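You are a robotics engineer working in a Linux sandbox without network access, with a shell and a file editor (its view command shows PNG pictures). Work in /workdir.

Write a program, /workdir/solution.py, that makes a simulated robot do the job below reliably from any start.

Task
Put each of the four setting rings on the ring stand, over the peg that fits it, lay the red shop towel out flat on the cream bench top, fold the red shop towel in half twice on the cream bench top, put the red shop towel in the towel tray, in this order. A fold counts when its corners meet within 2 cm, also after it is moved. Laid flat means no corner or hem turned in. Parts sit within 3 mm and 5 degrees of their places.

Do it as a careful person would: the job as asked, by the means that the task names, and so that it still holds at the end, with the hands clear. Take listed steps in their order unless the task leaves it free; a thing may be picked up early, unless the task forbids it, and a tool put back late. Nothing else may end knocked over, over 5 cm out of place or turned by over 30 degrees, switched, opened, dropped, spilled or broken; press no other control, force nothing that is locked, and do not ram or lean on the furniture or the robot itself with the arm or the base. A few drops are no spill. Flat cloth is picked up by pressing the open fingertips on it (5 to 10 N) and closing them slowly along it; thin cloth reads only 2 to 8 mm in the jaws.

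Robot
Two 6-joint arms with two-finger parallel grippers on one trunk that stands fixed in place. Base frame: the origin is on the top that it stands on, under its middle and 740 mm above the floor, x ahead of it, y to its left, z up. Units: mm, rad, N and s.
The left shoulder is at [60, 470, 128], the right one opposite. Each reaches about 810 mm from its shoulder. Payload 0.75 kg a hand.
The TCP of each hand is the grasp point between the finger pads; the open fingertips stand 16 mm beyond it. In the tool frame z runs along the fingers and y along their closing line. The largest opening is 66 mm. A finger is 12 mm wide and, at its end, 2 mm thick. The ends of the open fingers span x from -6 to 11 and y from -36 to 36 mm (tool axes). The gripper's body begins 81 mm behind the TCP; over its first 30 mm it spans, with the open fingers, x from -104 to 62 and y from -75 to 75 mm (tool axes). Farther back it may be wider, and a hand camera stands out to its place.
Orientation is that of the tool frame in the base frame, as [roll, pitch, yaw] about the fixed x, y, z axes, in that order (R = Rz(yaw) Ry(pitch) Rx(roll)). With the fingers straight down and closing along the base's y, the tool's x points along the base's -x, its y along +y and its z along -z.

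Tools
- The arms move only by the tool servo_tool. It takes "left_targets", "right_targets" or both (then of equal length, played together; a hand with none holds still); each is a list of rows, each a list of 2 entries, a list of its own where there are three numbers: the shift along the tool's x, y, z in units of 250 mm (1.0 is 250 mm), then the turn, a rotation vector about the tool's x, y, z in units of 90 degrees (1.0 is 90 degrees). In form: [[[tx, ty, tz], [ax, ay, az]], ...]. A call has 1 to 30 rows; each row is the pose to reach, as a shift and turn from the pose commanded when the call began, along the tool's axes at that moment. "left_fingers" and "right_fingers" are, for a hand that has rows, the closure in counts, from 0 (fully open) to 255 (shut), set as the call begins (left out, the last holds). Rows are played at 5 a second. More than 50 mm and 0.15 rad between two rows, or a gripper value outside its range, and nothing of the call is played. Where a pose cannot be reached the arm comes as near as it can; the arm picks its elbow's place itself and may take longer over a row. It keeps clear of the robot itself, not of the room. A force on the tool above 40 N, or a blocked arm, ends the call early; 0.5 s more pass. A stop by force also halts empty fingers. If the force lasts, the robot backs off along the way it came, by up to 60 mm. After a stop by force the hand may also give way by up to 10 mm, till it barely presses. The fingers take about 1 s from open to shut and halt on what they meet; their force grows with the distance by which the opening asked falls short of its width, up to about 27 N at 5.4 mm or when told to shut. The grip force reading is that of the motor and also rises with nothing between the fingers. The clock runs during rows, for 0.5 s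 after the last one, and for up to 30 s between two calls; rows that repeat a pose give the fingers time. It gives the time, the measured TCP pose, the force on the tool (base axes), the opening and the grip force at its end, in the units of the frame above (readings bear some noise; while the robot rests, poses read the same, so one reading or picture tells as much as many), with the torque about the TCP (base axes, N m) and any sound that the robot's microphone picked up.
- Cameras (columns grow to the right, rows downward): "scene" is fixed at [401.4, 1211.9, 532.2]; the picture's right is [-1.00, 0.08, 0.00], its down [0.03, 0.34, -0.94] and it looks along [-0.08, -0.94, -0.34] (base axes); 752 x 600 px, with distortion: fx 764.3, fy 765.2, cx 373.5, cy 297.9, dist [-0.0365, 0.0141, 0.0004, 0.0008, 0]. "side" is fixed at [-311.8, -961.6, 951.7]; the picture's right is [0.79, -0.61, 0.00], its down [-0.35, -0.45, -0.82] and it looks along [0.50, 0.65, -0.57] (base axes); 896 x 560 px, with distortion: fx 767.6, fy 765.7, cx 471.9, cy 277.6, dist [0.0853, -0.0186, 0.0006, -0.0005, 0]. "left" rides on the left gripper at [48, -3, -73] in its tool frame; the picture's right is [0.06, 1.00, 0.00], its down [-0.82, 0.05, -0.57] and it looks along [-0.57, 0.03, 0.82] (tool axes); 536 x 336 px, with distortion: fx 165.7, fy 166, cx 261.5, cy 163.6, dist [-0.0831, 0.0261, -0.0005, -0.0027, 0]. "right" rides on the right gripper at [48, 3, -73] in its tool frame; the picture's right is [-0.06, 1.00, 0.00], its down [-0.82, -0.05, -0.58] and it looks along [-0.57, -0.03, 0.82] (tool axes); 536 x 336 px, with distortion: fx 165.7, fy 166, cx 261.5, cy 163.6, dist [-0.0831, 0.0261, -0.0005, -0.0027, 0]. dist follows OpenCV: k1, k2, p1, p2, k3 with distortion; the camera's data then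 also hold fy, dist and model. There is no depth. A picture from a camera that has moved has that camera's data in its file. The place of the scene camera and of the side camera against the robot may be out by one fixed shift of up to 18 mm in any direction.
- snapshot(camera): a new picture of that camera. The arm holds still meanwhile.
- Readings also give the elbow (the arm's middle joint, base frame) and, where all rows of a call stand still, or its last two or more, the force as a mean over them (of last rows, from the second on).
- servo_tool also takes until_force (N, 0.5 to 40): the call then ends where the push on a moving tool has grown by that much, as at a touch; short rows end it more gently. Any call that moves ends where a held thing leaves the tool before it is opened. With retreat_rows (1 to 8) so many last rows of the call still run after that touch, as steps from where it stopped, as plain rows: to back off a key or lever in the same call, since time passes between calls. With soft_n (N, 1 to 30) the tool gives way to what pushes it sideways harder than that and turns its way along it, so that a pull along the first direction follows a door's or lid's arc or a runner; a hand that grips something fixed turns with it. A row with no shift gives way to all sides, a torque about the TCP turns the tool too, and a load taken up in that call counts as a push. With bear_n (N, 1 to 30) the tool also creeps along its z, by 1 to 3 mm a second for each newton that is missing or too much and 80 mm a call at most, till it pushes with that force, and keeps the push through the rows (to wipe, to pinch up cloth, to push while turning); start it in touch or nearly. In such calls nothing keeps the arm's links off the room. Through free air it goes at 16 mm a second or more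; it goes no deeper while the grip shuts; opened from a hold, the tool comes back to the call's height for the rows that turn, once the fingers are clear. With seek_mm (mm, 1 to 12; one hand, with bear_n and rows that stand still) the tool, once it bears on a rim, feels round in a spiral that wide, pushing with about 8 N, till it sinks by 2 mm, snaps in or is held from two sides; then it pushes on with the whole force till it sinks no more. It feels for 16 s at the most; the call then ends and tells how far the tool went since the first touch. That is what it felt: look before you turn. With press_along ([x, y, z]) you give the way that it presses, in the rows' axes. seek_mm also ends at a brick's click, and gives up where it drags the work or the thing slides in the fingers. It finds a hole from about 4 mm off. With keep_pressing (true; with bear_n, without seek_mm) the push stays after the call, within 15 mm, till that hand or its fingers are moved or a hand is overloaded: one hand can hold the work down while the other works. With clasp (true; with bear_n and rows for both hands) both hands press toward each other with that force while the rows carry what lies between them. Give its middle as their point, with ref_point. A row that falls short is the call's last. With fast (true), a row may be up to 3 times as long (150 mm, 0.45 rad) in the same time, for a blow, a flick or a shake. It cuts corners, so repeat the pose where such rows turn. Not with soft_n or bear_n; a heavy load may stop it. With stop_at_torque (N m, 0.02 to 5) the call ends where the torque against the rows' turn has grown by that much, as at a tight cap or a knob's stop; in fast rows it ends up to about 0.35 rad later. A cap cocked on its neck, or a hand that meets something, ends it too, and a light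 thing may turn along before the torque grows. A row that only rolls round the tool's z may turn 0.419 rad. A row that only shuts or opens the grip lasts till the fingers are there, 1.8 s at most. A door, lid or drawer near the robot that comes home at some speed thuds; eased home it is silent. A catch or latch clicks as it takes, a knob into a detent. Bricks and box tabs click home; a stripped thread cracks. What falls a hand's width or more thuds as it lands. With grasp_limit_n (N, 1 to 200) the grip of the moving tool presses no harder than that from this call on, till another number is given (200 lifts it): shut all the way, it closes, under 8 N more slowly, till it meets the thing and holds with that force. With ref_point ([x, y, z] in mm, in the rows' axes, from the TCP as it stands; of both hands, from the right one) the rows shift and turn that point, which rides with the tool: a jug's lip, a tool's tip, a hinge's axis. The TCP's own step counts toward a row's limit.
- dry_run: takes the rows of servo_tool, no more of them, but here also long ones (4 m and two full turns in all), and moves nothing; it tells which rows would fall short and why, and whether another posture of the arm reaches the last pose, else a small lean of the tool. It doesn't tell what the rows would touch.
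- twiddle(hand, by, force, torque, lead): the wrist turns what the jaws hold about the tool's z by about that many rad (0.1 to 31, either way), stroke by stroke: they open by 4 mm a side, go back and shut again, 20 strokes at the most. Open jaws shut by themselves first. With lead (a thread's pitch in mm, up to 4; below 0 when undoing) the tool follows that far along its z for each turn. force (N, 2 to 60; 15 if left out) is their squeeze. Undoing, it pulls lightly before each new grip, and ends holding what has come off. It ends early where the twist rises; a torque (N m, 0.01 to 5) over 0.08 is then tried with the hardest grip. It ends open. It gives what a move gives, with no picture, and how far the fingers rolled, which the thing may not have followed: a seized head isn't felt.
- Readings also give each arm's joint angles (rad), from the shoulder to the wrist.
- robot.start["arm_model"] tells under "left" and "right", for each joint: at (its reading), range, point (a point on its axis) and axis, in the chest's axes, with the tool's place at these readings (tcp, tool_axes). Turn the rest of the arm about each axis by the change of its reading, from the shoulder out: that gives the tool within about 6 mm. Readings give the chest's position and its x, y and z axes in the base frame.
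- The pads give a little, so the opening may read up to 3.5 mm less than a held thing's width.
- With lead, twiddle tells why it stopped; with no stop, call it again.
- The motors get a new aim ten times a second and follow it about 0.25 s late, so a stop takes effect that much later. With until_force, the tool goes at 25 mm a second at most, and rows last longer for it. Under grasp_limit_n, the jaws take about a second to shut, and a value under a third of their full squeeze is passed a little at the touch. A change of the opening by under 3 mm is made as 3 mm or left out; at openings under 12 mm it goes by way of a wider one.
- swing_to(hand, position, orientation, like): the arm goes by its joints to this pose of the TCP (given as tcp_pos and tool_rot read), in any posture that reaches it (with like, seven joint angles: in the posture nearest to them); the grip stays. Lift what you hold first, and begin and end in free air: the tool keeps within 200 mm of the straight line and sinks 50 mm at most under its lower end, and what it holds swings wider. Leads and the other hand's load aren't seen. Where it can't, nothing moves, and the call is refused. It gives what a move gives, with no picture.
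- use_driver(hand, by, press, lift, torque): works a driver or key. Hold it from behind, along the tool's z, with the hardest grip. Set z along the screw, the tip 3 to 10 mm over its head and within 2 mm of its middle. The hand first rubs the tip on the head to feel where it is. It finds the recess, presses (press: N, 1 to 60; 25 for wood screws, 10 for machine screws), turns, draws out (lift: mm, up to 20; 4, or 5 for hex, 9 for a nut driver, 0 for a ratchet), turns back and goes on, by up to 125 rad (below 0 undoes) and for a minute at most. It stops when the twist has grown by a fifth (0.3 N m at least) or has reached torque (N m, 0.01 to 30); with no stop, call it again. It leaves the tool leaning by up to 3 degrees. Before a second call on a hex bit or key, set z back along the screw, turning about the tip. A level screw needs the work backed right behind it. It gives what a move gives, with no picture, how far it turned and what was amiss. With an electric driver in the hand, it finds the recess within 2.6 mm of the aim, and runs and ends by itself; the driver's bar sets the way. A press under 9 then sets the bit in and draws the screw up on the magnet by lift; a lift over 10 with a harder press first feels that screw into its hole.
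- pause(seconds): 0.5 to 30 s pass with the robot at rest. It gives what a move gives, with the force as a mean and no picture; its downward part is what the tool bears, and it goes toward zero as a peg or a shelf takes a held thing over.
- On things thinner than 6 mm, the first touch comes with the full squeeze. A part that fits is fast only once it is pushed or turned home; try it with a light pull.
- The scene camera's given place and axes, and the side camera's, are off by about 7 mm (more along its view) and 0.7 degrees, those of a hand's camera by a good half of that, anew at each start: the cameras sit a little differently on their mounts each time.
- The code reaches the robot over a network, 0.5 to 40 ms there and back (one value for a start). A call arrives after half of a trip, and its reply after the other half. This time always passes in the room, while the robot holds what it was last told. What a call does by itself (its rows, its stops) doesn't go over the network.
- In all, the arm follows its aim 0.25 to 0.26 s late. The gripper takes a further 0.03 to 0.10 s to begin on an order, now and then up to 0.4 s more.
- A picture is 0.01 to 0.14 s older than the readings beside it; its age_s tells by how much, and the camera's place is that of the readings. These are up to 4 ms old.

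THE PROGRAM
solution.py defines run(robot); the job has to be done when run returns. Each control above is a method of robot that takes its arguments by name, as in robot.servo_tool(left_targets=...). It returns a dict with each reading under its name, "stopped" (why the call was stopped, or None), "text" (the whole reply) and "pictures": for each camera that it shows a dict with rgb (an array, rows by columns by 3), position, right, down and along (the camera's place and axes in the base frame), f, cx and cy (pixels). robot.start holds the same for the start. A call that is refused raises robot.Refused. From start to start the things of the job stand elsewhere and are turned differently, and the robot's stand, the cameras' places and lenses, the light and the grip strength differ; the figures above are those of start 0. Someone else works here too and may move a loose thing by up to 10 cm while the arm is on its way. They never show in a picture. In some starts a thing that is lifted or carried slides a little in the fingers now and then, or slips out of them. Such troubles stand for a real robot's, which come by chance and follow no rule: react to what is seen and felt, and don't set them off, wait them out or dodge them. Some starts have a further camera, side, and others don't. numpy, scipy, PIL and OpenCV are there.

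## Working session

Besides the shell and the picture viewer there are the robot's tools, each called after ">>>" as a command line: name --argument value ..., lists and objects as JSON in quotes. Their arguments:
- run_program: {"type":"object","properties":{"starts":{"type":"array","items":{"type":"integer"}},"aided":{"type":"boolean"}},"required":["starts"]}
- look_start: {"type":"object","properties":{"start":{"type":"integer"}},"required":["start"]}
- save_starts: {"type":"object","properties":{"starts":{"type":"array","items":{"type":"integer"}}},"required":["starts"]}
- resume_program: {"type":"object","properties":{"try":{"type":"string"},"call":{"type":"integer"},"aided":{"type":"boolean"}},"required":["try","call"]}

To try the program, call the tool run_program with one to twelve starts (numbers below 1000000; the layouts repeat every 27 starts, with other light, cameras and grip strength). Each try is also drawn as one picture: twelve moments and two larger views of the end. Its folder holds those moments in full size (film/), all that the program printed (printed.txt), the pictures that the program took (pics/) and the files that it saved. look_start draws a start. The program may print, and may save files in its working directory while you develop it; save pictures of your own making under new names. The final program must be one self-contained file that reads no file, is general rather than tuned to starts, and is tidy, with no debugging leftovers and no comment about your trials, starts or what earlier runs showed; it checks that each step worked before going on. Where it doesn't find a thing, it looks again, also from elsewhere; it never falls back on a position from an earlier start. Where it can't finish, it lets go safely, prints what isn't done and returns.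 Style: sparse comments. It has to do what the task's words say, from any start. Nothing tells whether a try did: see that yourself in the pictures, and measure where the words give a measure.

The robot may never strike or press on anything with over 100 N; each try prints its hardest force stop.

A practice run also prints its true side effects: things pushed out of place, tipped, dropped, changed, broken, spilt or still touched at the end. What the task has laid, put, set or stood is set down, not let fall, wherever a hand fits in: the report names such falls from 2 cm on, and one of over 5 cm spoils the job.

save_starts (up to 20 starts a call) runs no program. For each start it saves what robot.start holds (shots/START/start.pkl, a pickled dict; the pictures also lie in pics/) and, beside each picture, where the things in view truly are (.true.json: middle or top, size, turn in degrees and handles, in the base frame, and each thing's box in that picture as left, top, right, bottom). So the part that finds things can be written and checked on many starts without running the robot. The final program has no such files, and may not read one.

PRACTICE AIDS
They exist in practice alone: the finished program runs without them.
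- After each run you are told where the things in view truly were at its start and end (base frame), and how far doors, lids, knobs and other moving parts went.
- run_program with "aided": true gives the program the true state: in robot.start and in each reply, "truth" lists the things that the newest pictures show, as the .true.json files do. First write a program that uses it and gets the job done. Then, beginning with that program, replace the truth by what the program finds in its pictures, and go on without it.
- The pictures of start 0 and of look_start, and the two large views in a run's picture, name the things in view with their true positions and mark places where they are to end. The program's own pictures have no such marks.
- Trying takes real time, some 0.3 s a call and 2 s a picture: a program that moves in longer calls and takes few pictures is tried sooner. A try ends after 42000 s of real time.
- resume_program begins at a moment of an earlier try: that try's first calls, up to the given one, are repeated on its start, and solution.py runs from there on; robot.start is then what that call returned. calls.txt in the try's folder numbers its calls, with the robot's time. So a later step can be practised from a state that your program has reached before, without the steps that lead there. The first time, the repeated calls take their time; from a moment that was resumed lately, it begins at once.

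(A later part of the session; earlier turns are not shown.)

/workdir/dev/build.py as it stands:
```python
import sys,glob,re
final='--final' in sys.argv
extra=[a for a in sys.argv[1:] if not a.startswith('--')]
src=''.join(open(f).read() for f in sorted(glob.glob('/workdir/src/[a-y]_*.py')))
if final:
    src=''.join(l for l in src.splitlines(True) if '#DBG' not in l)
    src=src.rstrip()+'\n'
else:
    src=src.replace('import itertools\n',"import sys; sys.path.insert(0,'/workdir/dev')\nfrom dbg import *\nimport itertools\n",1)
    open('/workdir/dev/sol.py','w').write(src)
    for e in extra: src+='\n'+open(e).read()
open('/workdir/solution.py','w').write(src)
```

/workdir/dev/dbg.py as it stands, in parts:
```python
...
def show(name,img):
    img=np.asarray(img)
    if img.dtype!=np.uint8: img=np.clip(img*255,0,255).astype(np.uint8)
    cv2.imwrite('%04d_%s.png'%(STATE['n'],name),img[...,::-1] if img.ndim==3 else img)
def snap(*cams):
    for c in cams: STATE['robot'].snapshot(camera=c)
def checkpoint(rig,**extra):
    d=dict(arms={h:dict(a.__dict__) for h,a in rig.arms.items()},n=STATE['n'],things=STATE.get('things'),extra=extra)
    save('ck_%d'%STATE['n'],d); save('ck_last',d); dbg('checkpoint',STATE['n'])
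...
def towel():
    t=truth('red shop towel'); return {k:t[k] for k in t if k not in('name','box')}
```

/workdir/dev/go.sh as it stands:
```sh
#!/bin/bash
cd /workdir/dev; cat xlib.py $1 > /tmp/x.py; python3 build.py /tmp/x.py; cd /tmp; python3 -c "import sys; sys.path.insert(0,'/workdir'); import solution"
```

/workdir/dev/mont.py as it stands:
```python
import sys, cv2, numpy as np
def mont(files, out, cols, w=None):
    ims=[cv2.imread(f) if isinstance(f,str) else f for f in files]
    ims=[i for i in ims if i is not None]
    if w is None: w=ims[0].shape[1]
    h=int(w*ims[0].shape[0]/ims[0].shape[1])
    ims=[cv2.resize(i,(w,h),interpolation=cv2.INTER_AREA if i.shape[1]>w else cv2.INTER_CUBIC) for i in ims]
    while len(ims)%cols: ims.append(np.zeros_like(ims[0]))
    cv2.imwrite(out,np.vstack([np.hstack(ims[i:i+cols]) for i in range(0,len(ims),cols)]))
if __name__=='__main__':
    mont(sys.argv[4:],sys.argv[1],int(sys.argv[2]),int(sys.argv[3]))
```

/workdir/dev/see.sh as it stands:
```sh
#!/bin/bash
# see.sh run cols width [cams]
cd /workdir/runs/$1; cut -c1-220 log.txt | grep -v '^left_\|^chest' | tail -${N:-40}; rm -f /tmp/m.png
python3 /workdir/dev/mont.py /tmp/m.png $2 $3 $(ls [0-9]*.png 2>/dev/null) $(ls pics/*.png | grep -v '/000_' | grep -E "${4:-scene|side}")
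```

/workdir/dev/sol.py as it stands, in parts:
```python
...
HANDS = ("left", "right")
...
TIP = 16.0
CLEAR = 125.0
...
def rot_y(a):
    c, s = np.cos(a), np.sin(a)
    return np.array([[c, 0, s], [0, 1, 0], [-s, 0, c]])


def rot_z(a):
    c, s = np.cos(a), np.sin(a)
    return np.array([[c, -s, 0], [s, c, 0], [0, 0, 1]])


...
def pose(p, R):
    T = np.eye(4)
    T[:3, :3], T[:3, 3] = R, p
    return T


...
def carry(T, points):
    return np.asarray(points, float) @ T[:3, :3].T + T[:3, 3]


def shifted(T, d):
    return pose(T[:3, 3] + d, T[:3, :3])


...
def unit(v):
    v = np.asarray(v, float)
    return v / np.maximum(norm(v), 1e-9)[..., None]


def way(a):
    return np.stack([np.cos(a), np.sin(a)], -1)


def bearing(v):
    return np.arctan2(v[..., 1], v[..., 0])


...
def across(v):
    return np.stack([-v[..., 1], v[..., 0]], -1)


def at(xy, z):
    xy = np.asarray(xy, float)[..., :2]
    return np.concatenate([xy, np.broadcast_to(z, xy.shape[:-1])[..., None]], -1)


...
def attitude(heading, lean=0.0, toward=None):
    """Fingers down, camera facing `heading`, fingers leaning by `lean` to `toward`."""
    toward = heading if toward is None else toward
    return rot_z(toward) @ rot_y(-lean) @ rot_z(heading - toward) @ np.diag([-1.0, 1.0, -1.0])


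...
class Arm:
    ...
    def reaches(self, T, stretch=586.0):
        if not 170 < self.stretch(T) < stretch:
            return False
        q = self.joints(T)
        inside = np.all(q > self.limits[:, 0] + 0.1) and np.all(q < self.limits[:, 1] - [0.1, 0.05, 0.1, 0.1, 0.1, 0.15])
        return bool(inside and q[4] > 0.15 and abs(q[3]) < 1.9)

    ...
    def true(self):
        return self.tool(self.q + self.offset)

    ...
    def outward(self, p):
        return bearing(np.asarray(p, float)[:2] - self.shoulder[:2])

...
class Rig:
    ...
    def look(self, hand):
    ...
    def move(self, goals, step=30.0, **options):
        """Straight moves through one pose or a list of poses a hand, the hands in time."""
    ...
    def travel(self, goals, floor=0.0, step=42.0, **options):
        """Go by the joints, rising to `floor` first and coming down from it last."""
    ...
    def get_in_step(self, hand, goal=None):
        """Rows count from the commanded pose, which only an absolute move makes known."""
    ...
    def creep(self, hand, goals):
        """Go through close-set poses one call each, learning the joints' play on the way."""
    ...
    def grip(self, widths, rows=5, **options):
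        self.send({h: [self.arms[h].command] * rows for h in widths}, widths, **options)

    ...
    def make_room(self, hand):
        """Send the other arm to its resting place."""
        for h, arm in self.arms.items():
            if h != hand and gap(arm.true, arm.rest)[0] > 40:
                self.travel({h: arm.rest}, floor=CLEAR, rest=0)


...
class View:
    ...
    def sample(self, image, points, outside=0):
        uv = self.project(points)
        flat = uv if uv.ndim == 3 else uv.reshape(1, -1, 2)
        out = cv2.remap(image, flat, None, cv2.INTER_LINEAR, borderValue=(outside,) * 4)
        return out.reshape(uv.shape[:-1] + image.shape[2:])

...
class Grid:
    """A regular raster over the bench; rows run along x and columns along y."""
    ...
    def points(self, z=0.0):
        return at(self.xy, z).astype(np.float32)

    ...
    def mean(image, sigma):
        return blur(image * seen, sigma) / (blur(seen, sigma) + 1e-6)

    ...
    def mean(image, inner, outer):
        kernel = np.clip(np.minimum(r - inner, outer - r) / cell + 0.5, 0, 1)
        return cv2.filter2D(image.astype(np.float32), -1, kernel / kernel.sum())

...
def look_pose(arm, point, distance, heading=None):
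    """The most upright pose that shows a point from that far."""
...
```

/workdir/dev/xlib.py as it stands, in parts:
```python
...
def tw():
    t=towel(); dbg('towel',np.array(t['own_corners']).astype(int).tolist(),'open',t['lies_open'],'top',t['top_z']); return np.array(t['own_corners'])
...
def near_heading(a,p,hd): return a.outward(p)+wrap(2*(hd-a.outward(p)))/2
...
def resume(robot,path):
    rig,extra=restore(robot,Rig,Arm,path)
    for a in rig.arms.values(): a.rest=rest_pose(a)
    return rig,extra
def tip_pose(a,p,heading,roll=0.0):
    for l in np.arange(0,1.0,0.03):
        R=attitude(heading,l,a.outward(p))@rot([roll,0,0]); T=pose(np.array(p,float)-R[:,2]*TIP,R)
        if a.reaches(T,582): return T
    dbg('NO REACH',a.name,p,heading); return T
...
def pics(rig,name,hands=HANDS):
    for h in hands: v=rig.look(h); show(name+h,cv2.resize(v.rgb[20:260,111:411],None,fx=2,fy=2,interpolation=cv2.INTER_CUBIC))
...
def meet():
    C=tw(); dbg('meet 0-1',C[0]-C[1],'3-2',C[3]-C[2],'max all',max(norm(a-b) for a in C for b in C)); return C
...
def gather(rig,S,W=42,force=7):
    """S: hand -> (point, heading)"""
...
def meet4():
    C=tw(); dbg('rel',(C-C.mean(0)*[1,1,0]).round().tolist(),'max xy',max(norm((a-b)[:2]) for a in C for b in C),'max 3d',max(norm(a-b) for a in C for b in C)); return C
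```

```bash
cd /workdir; N=70 dev/see.sh 028_start10 4 440 | grep -v creep
```

```text
[182 285s] towel [[115, -133, 1], [402, -128, 1], [405, 181, 3], [98, 168, 1]] open 0.92 top 17.00
[190 300s] pressed left [ 1.08 -2.75  1.57] [-1.4   2.95  6.63] tips z [1.77 1.38]
[190 300s] pressed right [2.16 2.72 1.23] [0.45 0.22 7.28] tips z [1.09 1.37]
[191 306s] shut left [ 0.99 -2.99  1.57] w 2.60
[191 306s] shut right [-0.21  2.74  1.03] w 2.30
[195 308s] towel [[121, -137, 1], [384, -130, 1], [392, 181, 3], [117, 174, 1]] open 0.86 top 30.00
[197 310s] towel [[225, -136, 33], [220, -126, 44], [223, 177, 28], [219, 180, 35]] open 0.11 top 189.00
[197 310s] meet 0-1 [  5. -10. -11.] 3-2 [-4.  3.  7.] max all 316.06
[197 310s] checkpoint 197
[199 314s] towel [[277, -137, 1], [289, -110, 8], [259, 170, 1], [258, 177, 1]] open 0.44 top 27.00
[199 314s] meet 0-1 [-12. -27.  -7.] 3-2 [-1.  7.  0.] max all 314.57
[206 323s] towel [[277, -137, 1], [289, -110, 8], [258, 170, 1], [257, 176, 1]] open 0.46 top 19.00
[206 323s] meet 0-1 [-12. -27.  -7.] 3-2 [-1.  6.  0.] max all 313.64
[206 323s] checkpoint 206
[211 334s] pressed right [-0.31  2.05  1.45] [1.6  2.69 9.62] tips z [1.62 1.28]
[212 337s] shut right [-0.53  2.53  1.57] w 3.30
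[214 338s] towel [[267, -116, 1], [287, -93, 8], [256, 149, 1], [254, 152, 2]] open 0.40 top 34.00
[217 340s] towel [[300, -11, 22], [296, 36, 28], [277, 67, 37], [277, 70, 38]] open 0.09 top 190.00
[217 340s] rel [[12.0, -52.0, 22.0], [8.0, -4.0, 28.0], [-10.0, 26.0, 37.0], [-10.0, 30.0, 38.0]] max xy 84.20 max 3d 85.71
[217 340s] checkpoint 217
[219 343s] towel [[278, -60, 1], [280, 9, 1], [265, -4, 1], [266, -2, 2]] open 0.22 top 31.00
[219 343s] rel [[6.0, -46.0, 1.0], [8.0, 23.0, 1.0], [-7.0, 10.0, 1.0], [-6.0, 12.0, 2.0]] max xy 69.03 max 3d 69.03
[225 350s] towel [[278, -60, 1], [279, 9, 1], [264, -3, 1], [266, -1, 2]] open 0.23 top 33.00
[225 350s] rel [[6.0, -46.0, 1.0], [7.0, 23.0, 1.0], [-8.0, 11.0, 1.0], [-6.0, 13.0, 2.0]] max xy 69.01 max 3d 69.01
[225 350s] checkpoint 225
```

View /tmp/m.png

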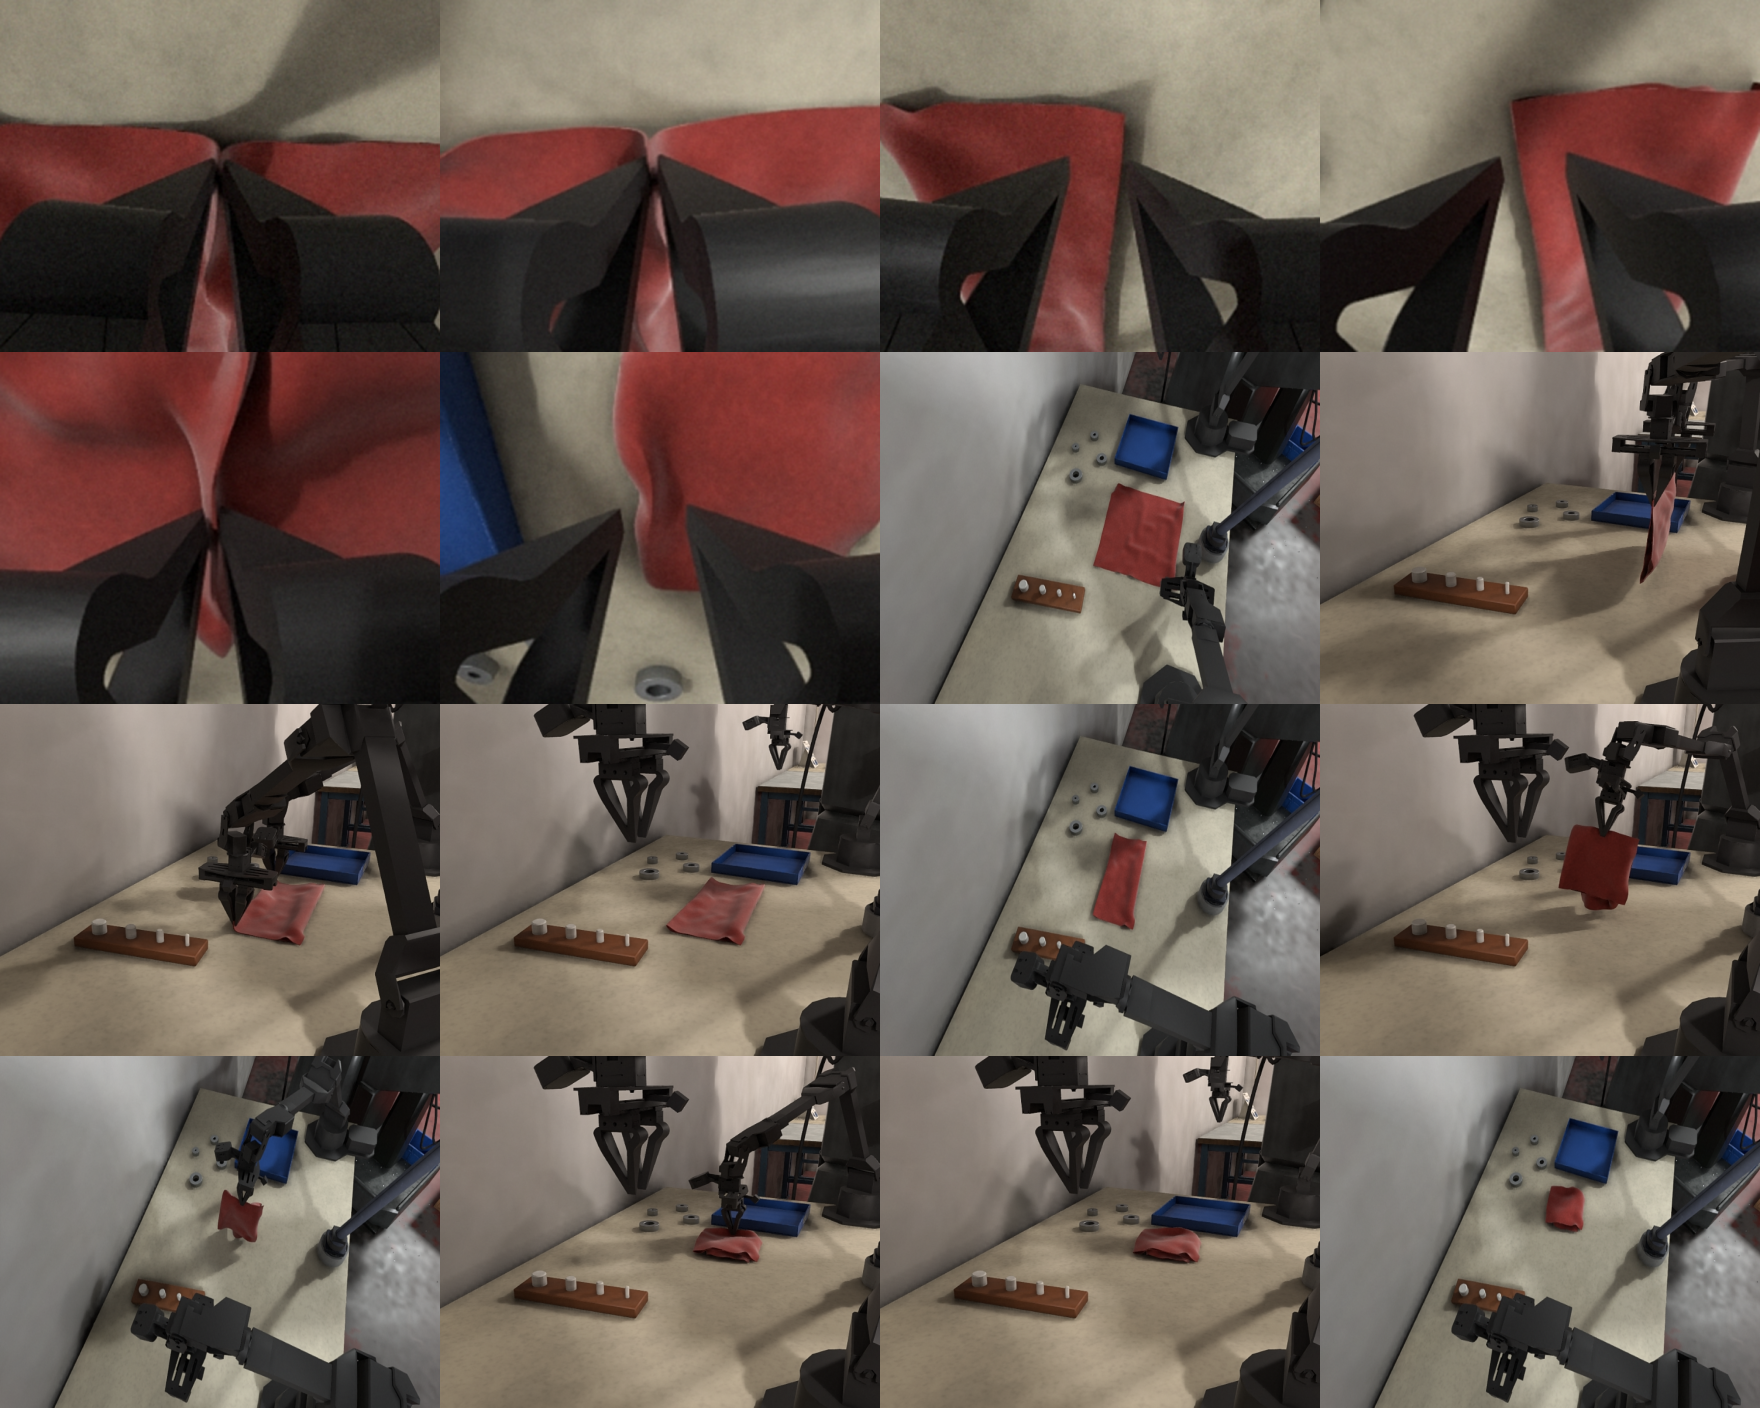

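```bash
cd /workdir && cat >> dev/xlib.py <<'E'
def drape(length,travel,low=12,n=9):
    f=np.linspace(0,1,n); return [(travel*np.sin(a*np.pi/2)**1.0*0.55+0.45*travel*a, low+(length-low)*np.cos(a*np.pi/2)) for a in f]
def overhead(rig,h,c,name,z=190):
    a=rig.arms[h]; rig.travel({h:look_pose(a,at(c-30*way(a.outward(c)),0),z)},floor=CLEAR,widths={h:66}); v=rig.look(h)
    G=Grid(c[:2]-190,c[:2]+190,0.7); show(name,v.sample(v.rgb,G.points(3))[::-1,::-1])
E
cat > dev/x_f4.py <<'E'
def run(robot):
    rig,_=resume(robot,'028_start10/ck_197'); A=rig.arms; off=np.array([-1.5,1])
    P={h:A[h].true[:2,3]+[40,0] for h in HANDS}; H={'left':-np.pi/2,'right':np.pi/2}
    G=lambda pts: {h:[tip_pose(A[h],at(P[h]+[dx,0],z),H[h]) for dx,z in pts] for h in HANDS}
    rig.move(G([(-120,165),(-120,150)]),step=20); snap('scene'); meet()
    D=[(x-120,z) for x,z in drape(148,265)]
    rig.move(G(D[1:4]),step=20); snap('scene'); meet()
    rig.move(G(D[4:]),step=20); snap('scene'); meet()
    rig.grip({h:24 for h in HANDS}); rig.move({h:shifted(A[h].true,[0,0,50]) for h in HANDS},step=10); pics(rig,'c')
    rig.travel({h:A[h].rest for h in HANDS},floor=CLEAR); snap('side'); C=meet()[:,:2]+off; checkpoint(rig)
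    h='right'; u=unit((C[2]+C[3])/2-(C[0]+C[1])/2); c=C.mean(0)-across(u)*70; hd=near_heading(A[h],c,bearing(across(u)))
    gather(rig,{h:(c,hd)},W=50); tw()
    G=lambda pts: {h:[tip_pose(A[h],at(c+u*d,z),hd) for d,z in pts]}
    rig.move(G([(0,80),(20,175),(80,170),(80,152)]),step=20); snap('scene','side'); meet4(); checkpoint(rig)
    rig.move(G([(80-x,z) for x,z in drape(145,240)]),step=20); snap('scene'); meet4()
    rig.grip({h:24}); rig.move({h:shifted(A[h].true,[0,0,50])},step=10); overhead(rig,h,c-u*90,'top')
    rig.travel({h:A[h].rest for h in HANDS},floor=CLEAR); snap('scene','side'); meet4(); checkpoint(rig)
E
dev/go.sh x_f4.py
```

```text
(no output)
```

>>> resume_program --try "028_start10" --call 197 --aided true

```text
start 10: the program ran to its end; ended at 362 s after 31 calls; force stops 0; side effects: none; picture: runs/029_start10/film.png
truly, at the start (base frame, mm): ring stand middle [523.0, 306.0, 21.0], turned 7.0 degrees; tiny setting ring middle [628.0, -235.0, 8.0], turned -108.0 degrees; small setting ring middle [564.0, -315.0, 8.0], turned 28.0 degrees; middle setting ring middle [498.0, -215.0, 8.0], turned 88.0 degrees; large setting ring middle [581.0, -113.0, 8.0], turned 62.0 degrees; red shop towel middle [303.0, 429.0, 20.0], its own corners [[286.0, 424.0, 1.0], [237.0, 378.0, 16.0], [253.0, 390.0, 19.0], [338.0, 532.0, 1.0]], 22% lying open; cream bench top top [335.0, 30.0, 0.0], turned -90.0 degrees; towel tray top [320.0, -320.0, 4.0], turned -90.0 degrees; towel tray middle [320.0, -320.0, 15.0], turned -90.0 degrees
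truly, at the end (base frame, mm): ring stand middle [523.0, 306.0, 21.0], turned 7.0 degrees; tiny setting ring middle [628.0, -235.0, 8.0], turned -108.0 degrees; small setting ring middle [564.0, -315.0, 8.0], turned 28.0 degrees; middle setting ring middle [498.0, -215.0, 8.0], turned 88.0 degrees; large setting ring middle [581.0, -113.0, 8.0], turned 62.0 degrees; red shop towel middle [323.0, -76.0, 9.0], its own corners [[228.0, -56.0, 8.0], [254.0, -9.0, 1.0], [237.0, -9.0, 1.0], [247.0, -5.0, 2.0]], 26% lying open; cream bench top top [335.0, 30.0, 0.0], turned -90.0 degrees; towel tray top [319.0, -331.0, 4.0], turned -92.0 degrees; towel tray middle [319.0, -331.0, 15.0], turned -92.0 degrees
```

```bash
cd /workdir; N=70 dev/see.sh 029_start10 4 440 | grep -v creep
```

```text
[199 312s] towel [[148, -136, 8], [143, -126, 19], [162, 176, 8], [154, 180, 14]] open 0.12 top 164.00
[199 312s] meet 0-1 [  5. -10. -11.] 3-2 [-8.  4.  6.] max all 316.11
[201 315s] towel [[208, -138, 1], [235, -133, 2], [206, 175, 1], [204, 177, 1]] open 0.23 top 140.00
[201 315s] meet 0-1 [-27.  -5.  -1.] 3-2 [-2.  2.  0.] max all 315.03
[203 318s] towel [[263, -137, 11], [281, -136, 13], [264, 177, 1], [263, 180, 2]] open 0.48 top 27.00
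[203 318s] meet 0-1 [-18.  -1.  -2.] 3-2 [-1.  3.  1.] max all 317.13
[209 327s] towel [[262, -137, 10], [280, -136, 13], [264, 177, 1], [262, 179, 2]] open 0.50 top 18.00
[209 327s] meet 0-1 [-18.  -1.  -3.] 3-2 [-2.  2.  1.] max all 316.10
[209 327s] checkpoint 209
[214 337s] pressed right [1.31 3.23 1.65] [0.63 1.68 6.34] tips z [2.01 1.29]
[215 344s] shut right [1.71 2.83 1.45] w 2.30
[216 345s] towel [[232, -89, 2], [251, -103, 11], [230, 148, 1], [228, 140, 2]] open 0.44 top 51.00
[219 348s] towel [[258, 86, 14], [272, 109, 8], [261, 133, 3], [276, 139, 8]] open 0.10 top 163.00
[219 348s] rel [[-9.0, -31.0, 14.0], [5.0, -8.0, 8.0], [-6.0, 16.0, 3.0], [9.0, 22.0, 8.0]] max xy 55.97 max 3d 56.29
[219 348s] checkpoint 219
[221 352s] towel [[229, -56, 8], [255, -10, 1], [239, -9, 1], [249, -6, 2]] open 0.25 top 34.00
[221 352s] rel [[-14.0, -36.0, 8.0], [12.0, 10.0, 1.0], [-4.0, 11.0, 1.0], [6.0, 14.0, 2.0]] max xy 53.85 max 3d 54.18
[228 362s] towel [[228, -56, 8], [254, -9, 1], [237, -9, 1], [247, -5, 2]] open 0.26 top 35.00
[228 362s] rel [[-14.0, -36.0, 8.0], [12.0, 11.0, 1.0], [-4.0, 11.0, 1.0], [6.0, 15.0, 2.0]] max xy 54.42 max 3d 54.75
[228 362s] checkpoint 228
```

View /tmp/m.png

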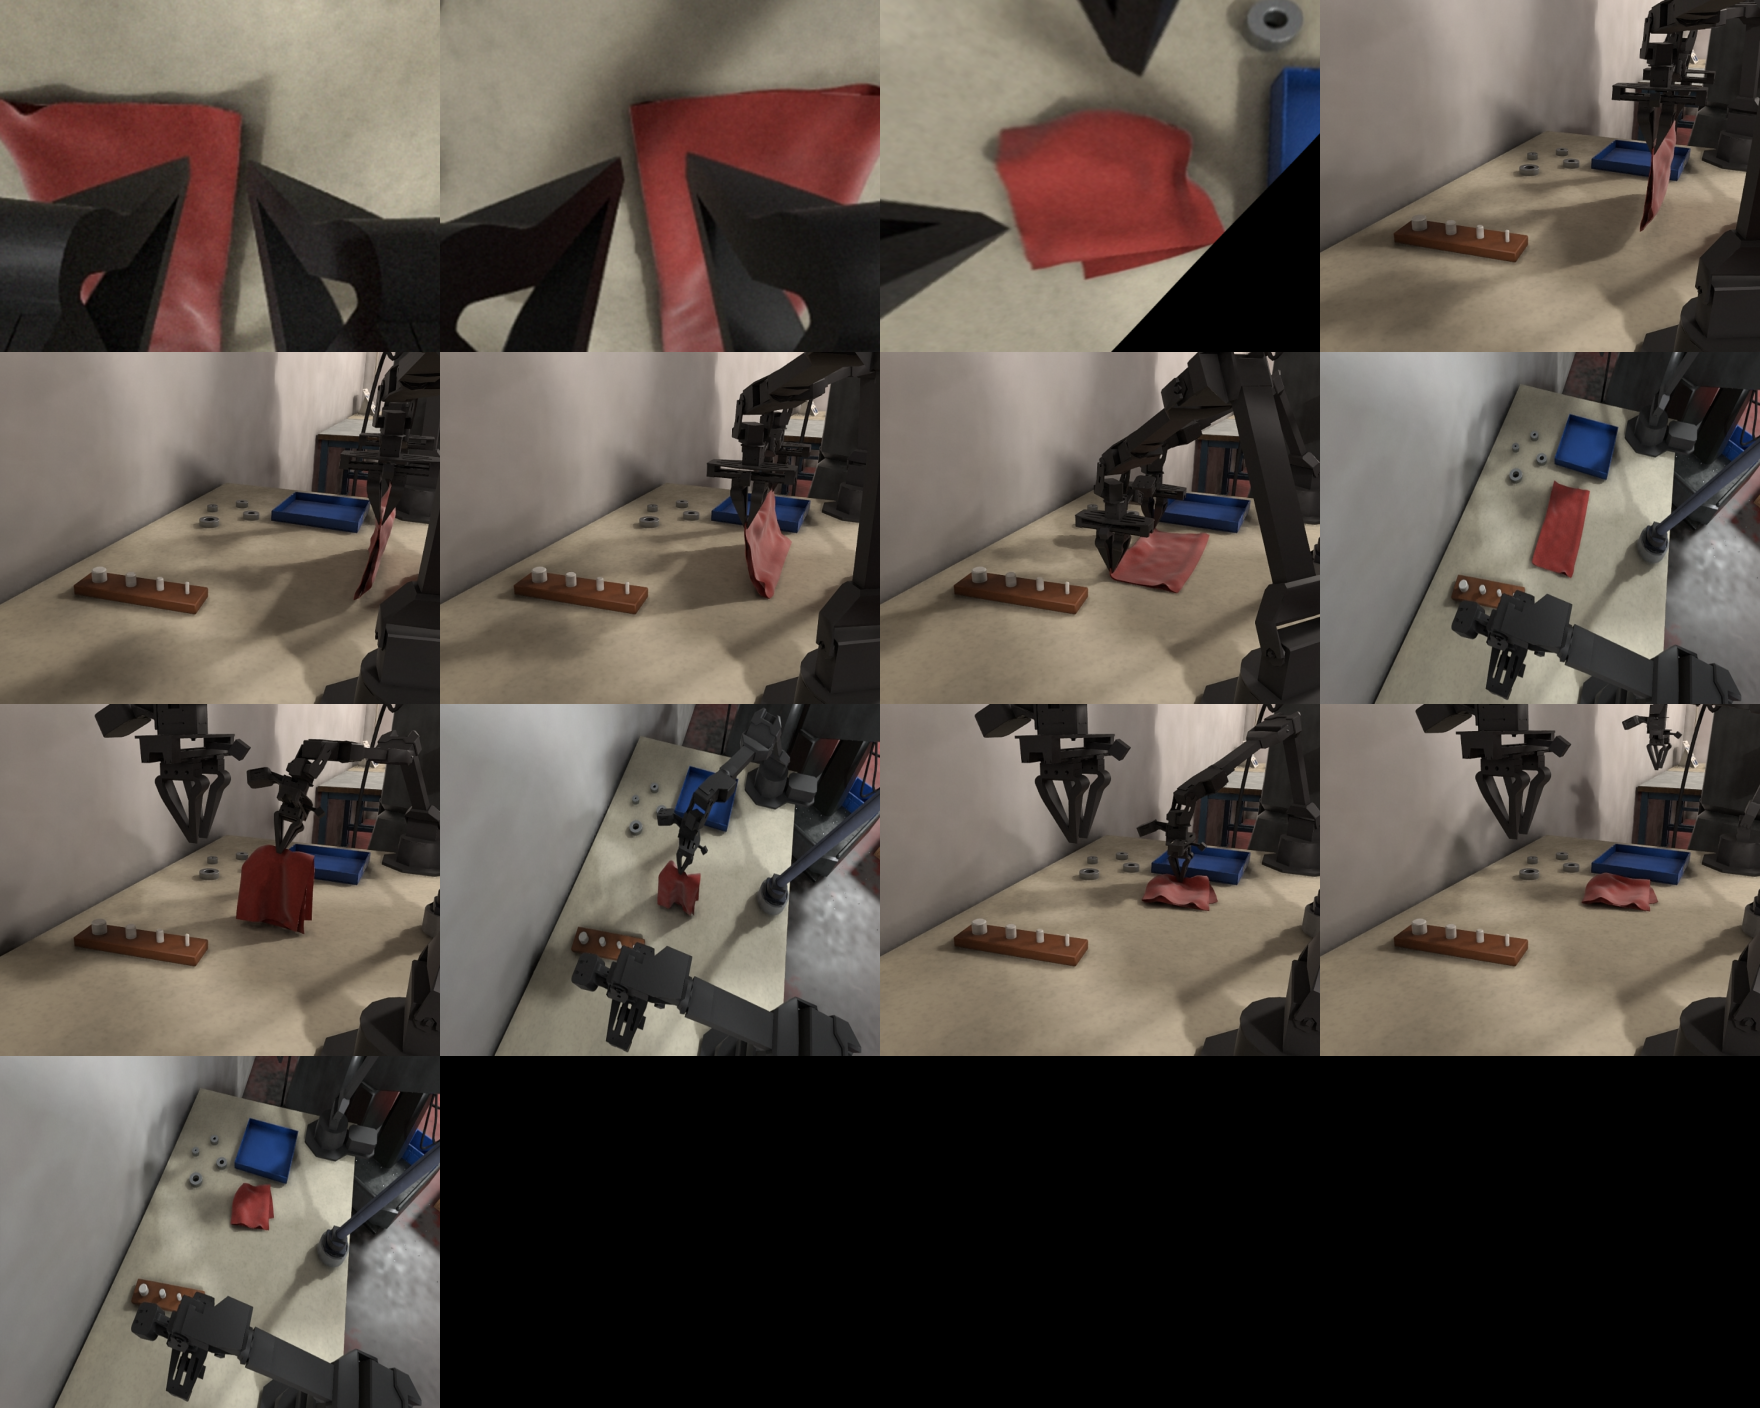

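```bash
cd /workdir && cat > dev/x_f5.py <<'E'
def run(robot):
    rig,_=resume(robot,'029_start10/ck_209'); A=rig.arms; off=np.array([-1.5,1])
    h='right'; a=A[h]
    for k,(f,inset,W,force) in enumerate([(0.5,14,44,7),(0.25,14,44,12),(0.75,14,60,12),(0.38,45,50,12),(0.62,75,50,12),(0.5,75,66,16),(0.2,14,60,7),(0.8,14,44,16)]):
        snap('scene'); C0=np.array(towel()['own_corners'])[:,:2]+off
        e0,e1=(C0[0]+C0[1])/2,(C0[2]+C0[3])/2; u=unit(e1-e0)
        p=e0+(e1-e0)*f-across(u)*inset; hd=bearing(across(u)); T=tip_pose(a,at(p,0),hd)
        if not a.reaches(pose(T[:3,3],attitude(hd))): h='left'; rig.make_room(h); a=A[h]; T=tip_pose(a,at(p,0),hd)
        rig.travel({h:shifted(T,[0,0,30])},floor=60,widths={h:W}); rig.move({h:shifted(T,[0,0,8])},step=8)
        rig.grip({h:W},rows=5,bear_n=force); F=a.force[2]
        rig.grip({h:0},rows=7,bear_n=force); w=a.width
        v=rig.look(h); show('g%d'%k,cv2.resize(v.rgb[40:200,161:361],None,fx=3,fy=3,interpolation=cv2.INTER_CUBIC))
        C1=np.array(towel()['own_corners'])[:,:2]+off; top=towel()['top_z']
        rig.grip({h:W},rows=4)
        try: rig.get_in_step(h,shifted(T,[0,0,40]))
        except Trouble as t: dbg(t)
        snap('scene'); C2=np.array(towel()['own_corners'])[:,:2]+off
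        dbg(h,(f,inset,W,force),'F',F,'w',w,'du held',(C1-C0)@u,'top',top,'after',(C2-C0)@u,towel()['top_z'],towel()['lies_open'])
    snap('side')
E
dev/go.sh x_f5.py
```

```text
(no output)
```

>>> resume_program --try "029_start10" --call 209 --aided true

```text
start 10: the program ran to its end; ended at 450 s after 77 calls; force stops 0; side effects: none; picture: runs/030_start10/film.png
truly, at the start (base frame, mm): ring stand middle [523.0, 306.0, 21.0], turned 7.0 degrees; tiny setting ring middle [628.0, -235.0, 8.0], turned -108.0 degrees; small setting ring middle [564.0, -315.0, 8.0], turned 28.0 degrees; middle setting ring middle [498.0, -215.0, 8.0], turned 88.0 degrees; large setting ring middle [581.0, -113.0, 8.0], turned 62.0 degrees; red shop towel middle [303.0, 429.0, 20.0], its own corners [[286.0, 424.0, 1.0], [237.0, 378.0, 16.0], [253.0, 390.0, 19.0], [338.0, 532.0, 1.0]], 22% lying open; cream bench top top [335.0, 30.0, 0.0], turned -90.0 degrees; towel tray top [320.0, -320.0, 4.0], turned -90.0 degrees; towel tray middle [320.0, -320.0, 15.0], turned -90.0 degrees
truly, at the end (base frame, mm): ring stand middle [523.0, 306.0, 21.0], turned 7.0 degrees; tiny setting ring middle [628.0, -235.0, 8.0], turned -108.0 degrees; small setting ring middle [564.0, -315.0, 8.0], turned 28.0 degrees; middle setting ring middle [498.0, -215.0, 8.0], turned 88.0 degrees; large setting ring middle [581.0, -113.0, 8.0], turned 62.0 degrees; red shop towel middle [348.0, 24.0, 4.0], its own corners [[249.0, -97.0, 7.0], [268.0, -112.0, 13.0], [284.0, 173.0, 1.0], [287.0, 163.0, 5.0]], 47% lying open; cream bench top top [335.0, 30.0, 0.0], turned -90.0 degrees; towel tray top [319.0, -331.0, 4.0], turned -92.0 degrees; towel tray middle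 [319.0, -331.0, 15.0], turned -92.0 degrees
```

```bash
cd /workdir; N=70 dev/see.sh 030_start10 5 360 side | grep -v creep
```

```text
[219 348s] right (0.5, 14, 44, 7) F 8.65 w 4.00 du held [ 25.58  22.58 -18.59 -20.59] top 22.00 after [ -1.    -1.   -11.69  -8.79] 17.00 0.50
[228 363s] right (0.25, 14, 44, 12) F 12.34 w 6.30 du held [ 34.65  26.84  -6.75 -11.57] top 21.00 after [-2.88 -3.76 -5.81 -9.63] 18.00 0.48
[240 388s] left (0.75, 14, 60, 12) F 14.74 w 9.60 du held [ 10.56  10.56 -28.01 -28.14] top 22.00 after [9.56 8.57 0.8  0.8 ] 19.00 0.49
[249 400s] left (0.38, 45, 50, 12) F 12.96 w 3.00 du held [ 22.12  12.1  -17.84 -17.84] top 36.00 after [ 4.95 -4.08  9.74  9.74] 19.00 0.49
[258 411s] left (0.62, 75, 50, 12) F 12.76 w 8.20 du held [ 15.  15. -19. -19.] top 28.00 after [11. 12.  3.  2.] 20.00 0.48
[267 423s] left (0.5, 75, 66, 16) F 14.70 w 3.00 du held [ 17.07  16.07 -23.43 -25.38] top 46.00 after [ 5.07  5.08 13.73 11.78] 38.00 0.45
[276 434s] left (0.2, 14, 60, 7) F 10.06 w 8.20 du held [ 34.61  32.29 -18.49 -17.35] top 31.00 after [  6.03   0.4  -18.49 -17.35] 31.00 0.45
[285 450s] left (0.8, 14, 44, 16) F 15.88 w 4.00 du held [  6.72   6.61 -18.57 -27.47] top 25.00 after [ 6.72  6.61  2.06 -6.88] 19.00 0.47
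```

View /tmp/m.png

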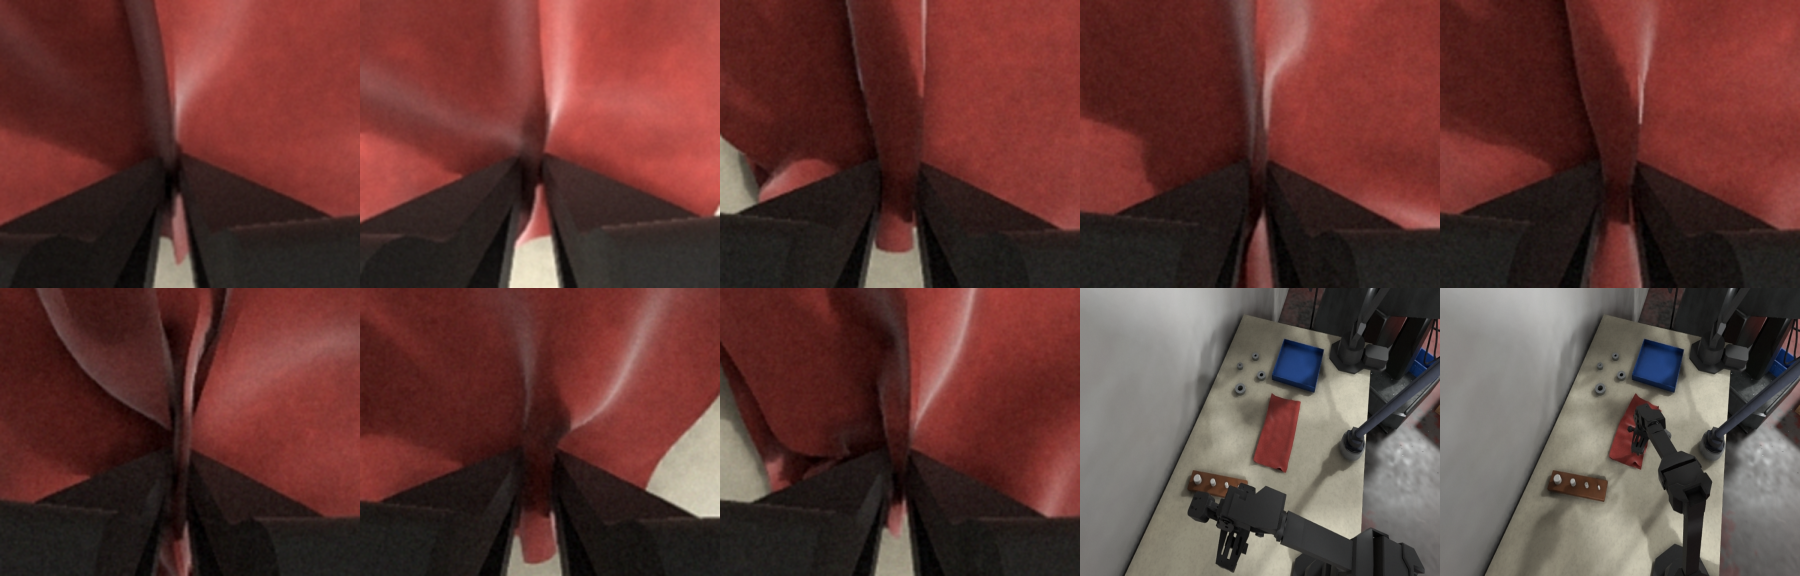

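```bash
cd /workdir && cat >> dev/xlib.py <<'E'
def tipR(a,p,R0,toward=None):
    for l in np.arange(0,1.0,0.03):
        o=a.outward(p); R=rot_z(o)@rot_y(-l)@rot_z(-o)@R0; T=pose(np.array(p,float)-R[:,2]*TIP,R)
        if a.reaches(T,582): return T
    dbg('NO REACH',a.name,p); return T
def gather2(rig,P,R,W=44,force=8):
    T={h:tipR(rig.arms[h],at(P[h],0),R[h]) for h in P}
    for h in P:
        rig.travel({h:shifted(T[h],[0,0,50])},floor=110,widths={h:W})
        rig.creep(h,[shifted(T[h],[0,0,z]) for z in (25,14,8)])
    rig.grip({h:W for h in P},rows=5,bear_n=force)
    for h in P: dbg('pressed',h,carry(rig.arms[h].true,[0,0,TIP])-at(P[h],0),rig.arms[h].force, 'tips z',carry(rig.arms[h].true,[[0,W/2,TIP],[0,-W/2,TIP]])[:,2])
    rig.grip({h:0 for h in P},rows=6,bear_n=force)
    for h in P: dbg('shut',h,carry(rig.arms[h].true,[0,0,TIP])-at(P[h],0),'w',rig.arms[h].width)
    for h in P: rig.get_in_step(h,shifted(T[h],[0,0,15]))
def fold2(rig,C,W=44,force=8):
    A=rig.arms
    e0,e1=(C[0]+C[1])/2,(C[2]+C[3])/2; u=unit(e1-e0); n=-across(u); m=(e0+e1)/2; hd=bearing(n)
    P={'left':m+n*14,'right':m+n*138}; R={'left':attitude(hd+np.pi,0.2,hd),'right':attitude(hd)}
    gather2(rig,P,R,W,force); snap('scene'); tw()
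    G=lambda pts: {h:[tipR(A[h],at(P[h]+u*d,z),R[h]) for d,z in pts] for h in HANDS}
    rig.move(G([(0,80),(30,170),(90,165),(90,150)]),step=20); snap('scene','side'); meet4(); checkpoint(rig)
    rig.move(G([(90-x,z) for x,z in drape(145,230,14)]),step=20); snap('scene'); meet4()
    rig.grip({h:24 for h in HANDS}); rig.move({h:shifted(A[h].true,[0,0,50]) for h in HANDS},step=10)
    rig.travel({h:A[h].rest for h in HANDS},floor=CLEAR); overhead(rig,'right',m+n*77-u*70,'top'); snap('scene','side'); meet4(); checkpoint(rig)
E
cat > dev/x_f4.py <<'E'
def run(robot):
    rig,_=resume(robot,'013_start10/ck_181'); A=rig.arms; off=np.array([-1.5,1])
    C=tw()[:,:2]+off
    P={'left':C[2]+unit(C[3]-C[2])*154+[0,-14],'right':C[1]+unit(C[0]-C[1])*154+[0,14]}; R={'left':attitude(-np.pi/2),'right':attitude(np.pi/2)}
    gather2(rig,P,R); tw()
    G=lambda pts: {h:[tipR(A[h],at(P[h]+[dx,0],z),R[h]) for dx,z in pts] for h in HANDS}
    rig.move(G([(0,80),(-40,170),(-120,165),(-120,150)]),step=20); snap('scene'); meet()
    rig.move(G([(x-120,z) for x,z in drape(148,255)]),step=20); snap('scene'); meet()
    rig.grip({h:24 for h in HANDS}); rig.move({h:shifted(A[h].true,[0,0,50]) for h in HANDS},step=10)
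    rig.travel({h:A[h].rest for h in HANDS},floor=CLEAR); snap('side'); C=meet()[:,:2]+off; checkpoint(rig)
    fold2(rig,C)
E
dev/go.sh x_f4.py
```

```text
(no output)
```

>>> resume_program --try "013_start10" --call 181 --aided true

```text
start 10: the program ran to its end; ended at 384 s after 47 calls; force stops 0; side effects: none; picture: runs/031_start10/film.png
truly, at the start (base frame, mm): ring stand middle [523.0, 306.0, 21.0], turned 7.0 degrees; tiny setting ring middle [628.0, -235.0, 8.0], turned -108.0 degrees; small setting ring middle [564.0, -315.0, 8.0], turned 28.0 degrees; middle setting ring middle [498.0, -215.0, 8.0], turned 88.0 degrees; large setting ring middle [581.0, -113.0, 8.0], turned 62.0 degrees; red shop towel middle [303.0, 429.0, 20.0], its own corners [[286.0, 424.0, 1.0], [237.0, 378.0, 16.0], [253.0, 390.0, 19.0], [338.0, 532.0, 1.0]], 22% lying open; cream bench top top [335.0, 30.0, 0.0], turned -90.0 degrees; towel tray top [320.0, -320.0, 4.0], turned -90.0 degrees; towel tray middle [320.0, -320.0, 15.0], turned -90.0 degrees
truly, at the end (base frame, mm): ring stand middle [523.0, 306.0, 21.0], turned 7.0 degrees; tiny setting ring middle [628.0, -235.0, 8.0], turned -108.0 degrees; small setting ring middle [564.0, -315.0, 8.0], turned 28.0 degrees; middle setting ring middle [498.0, -215.0, 8.0], turned 88.0 degrees; large setting ring middle [581.0, -113.0, 8.0], turned 62.0 degrees; red shop towel middle [276.0, -47.0, 10.0], its own corners [[175.0, -48.0, 5.0], [196.0, 22.0, 1.0], [176.0, -21.0, 1.0], [177.0, -28.0, 4.0]], 26% lying open; cream bench top top [335.0, 30.0, 0.0], turned -90.0 degrees; towel tray top [319.0, -331.0, 4.0], turned -92.0 degrees; towel tray middle [319.0, -331.0, 15.0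], turned -92.0 degrees
```

```bash
cd /workdir; N=70 dev/see.sh 031_start10 4 440 | grep -v creep
```

```text
[181 285s] towel [[115, -133, 1], [402, -128, 1], [405, 181, 3], [98, 168, 1]] open 0.92 top 17.00
[190 302s] pressed left [ 0.51 -3.24  1.76] [0.19 0.28 9.91] tips z [1.99 1.53]
[190 302s] pressed right [0.95 2.74 1.02] [0.35 0.27 8.06] tips z [0.82 1.21]
[191 308s] shut left [-0.97 -3.03  1.58] w 4.60
[191 308s] shut right [0.12 2.4  1.21] w 3.60
[193 311s] towel [[124, -139, 1], [372, -133, 1], [392, 176, 3], [116, 170, 1]] open 0.83 top 27.00
[195 315s] towel [[145, -144, 27], [135, -128, 20], [151, 176, 7], [146, 172, 12]] open 0.11 top 164.00
[195 315s] meet 0-1 [ 10. -16.   7.] 3-2 [-5. -4.  5.] max all 320.68
[197 319s] towel [[261, -142, 8], [255, -133, 13], [253, 180, 1], [252, 175, 3]] open 0.47 top 28.00
[197 319s] meet 0-1 [ 6. -9. -5.] 3-2 [-1. -5.  2.] max all 322.18
[201 328s] towel [[261, -142, 8], [256, -133, 13], [253, 179, 1], [252, 174, 3]] open 0.50 top 18.00
[201 328s] meet 0-1 [ 5. -9. -5.] 3-2 [-1. -5.  2.] max all 321.18
[201 328s] checkpoint 201
[211 349s] pressed left [ 3.08 -2.24  2.99] [ 0.   -0.36  5.36] tips z [3.17 2.82]
[211 349s] pressed right [1.71 3.29 3.79] [1.51 1.7  5.99] tips z [5.72 1.86]
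[212 356s] shut left [ 5.05 -1.52  2.69] w 4.60
[212 356s] shut right [2.01 3.17 1.79] w 0.70
[215 357s] towel [[266, -123, 11], [269, -126, 11], [202, 144, 1], [205, 139, 3]] open 0.47 top 26.00
[218 361s] towel [[201, 119, 27], [193, 88, 14], [191, 142, 30], [195, 145, 41]] open 0.18 top 157.00
[218 361s] rel [[6.0, -4.0, 27.0], [-2.0, -36.0, 14.0], [-4.0, 18.0, 30.0], [0.0, 22.0, 41.0]] max xy 57.04 max 3d 63.10
[218 361s] checkpoint 218
[220 365s] towel [[176, -48, 7], [195, 21, 1], [176, -22, 1], [177, -29, 4]] open 0.25 top 38.00
[220 365s] rel [[-5.0, -28.0, 7.0], [14.0, 40.0, 1.0], [-5.0, -2.0, 1.0], [-4.0, -10.0, 4.0]] max xy 71.57 max 3d 71.82
[228 384s] towel [[175, -48, 5], [196, 22, 1], [176, -21, 1], [177, -28, 4]] open 0.26 top 38.00
[228 384s] rel [[-6.0, -29.0, 5.0], [15.0, 41.0, 1.0], [-5.0, -2.0, 1.0], [-4.0, -9.0, 4.0]] max xy 73.08 max 3d 73.19
[228 384s] checkpoint 228
```

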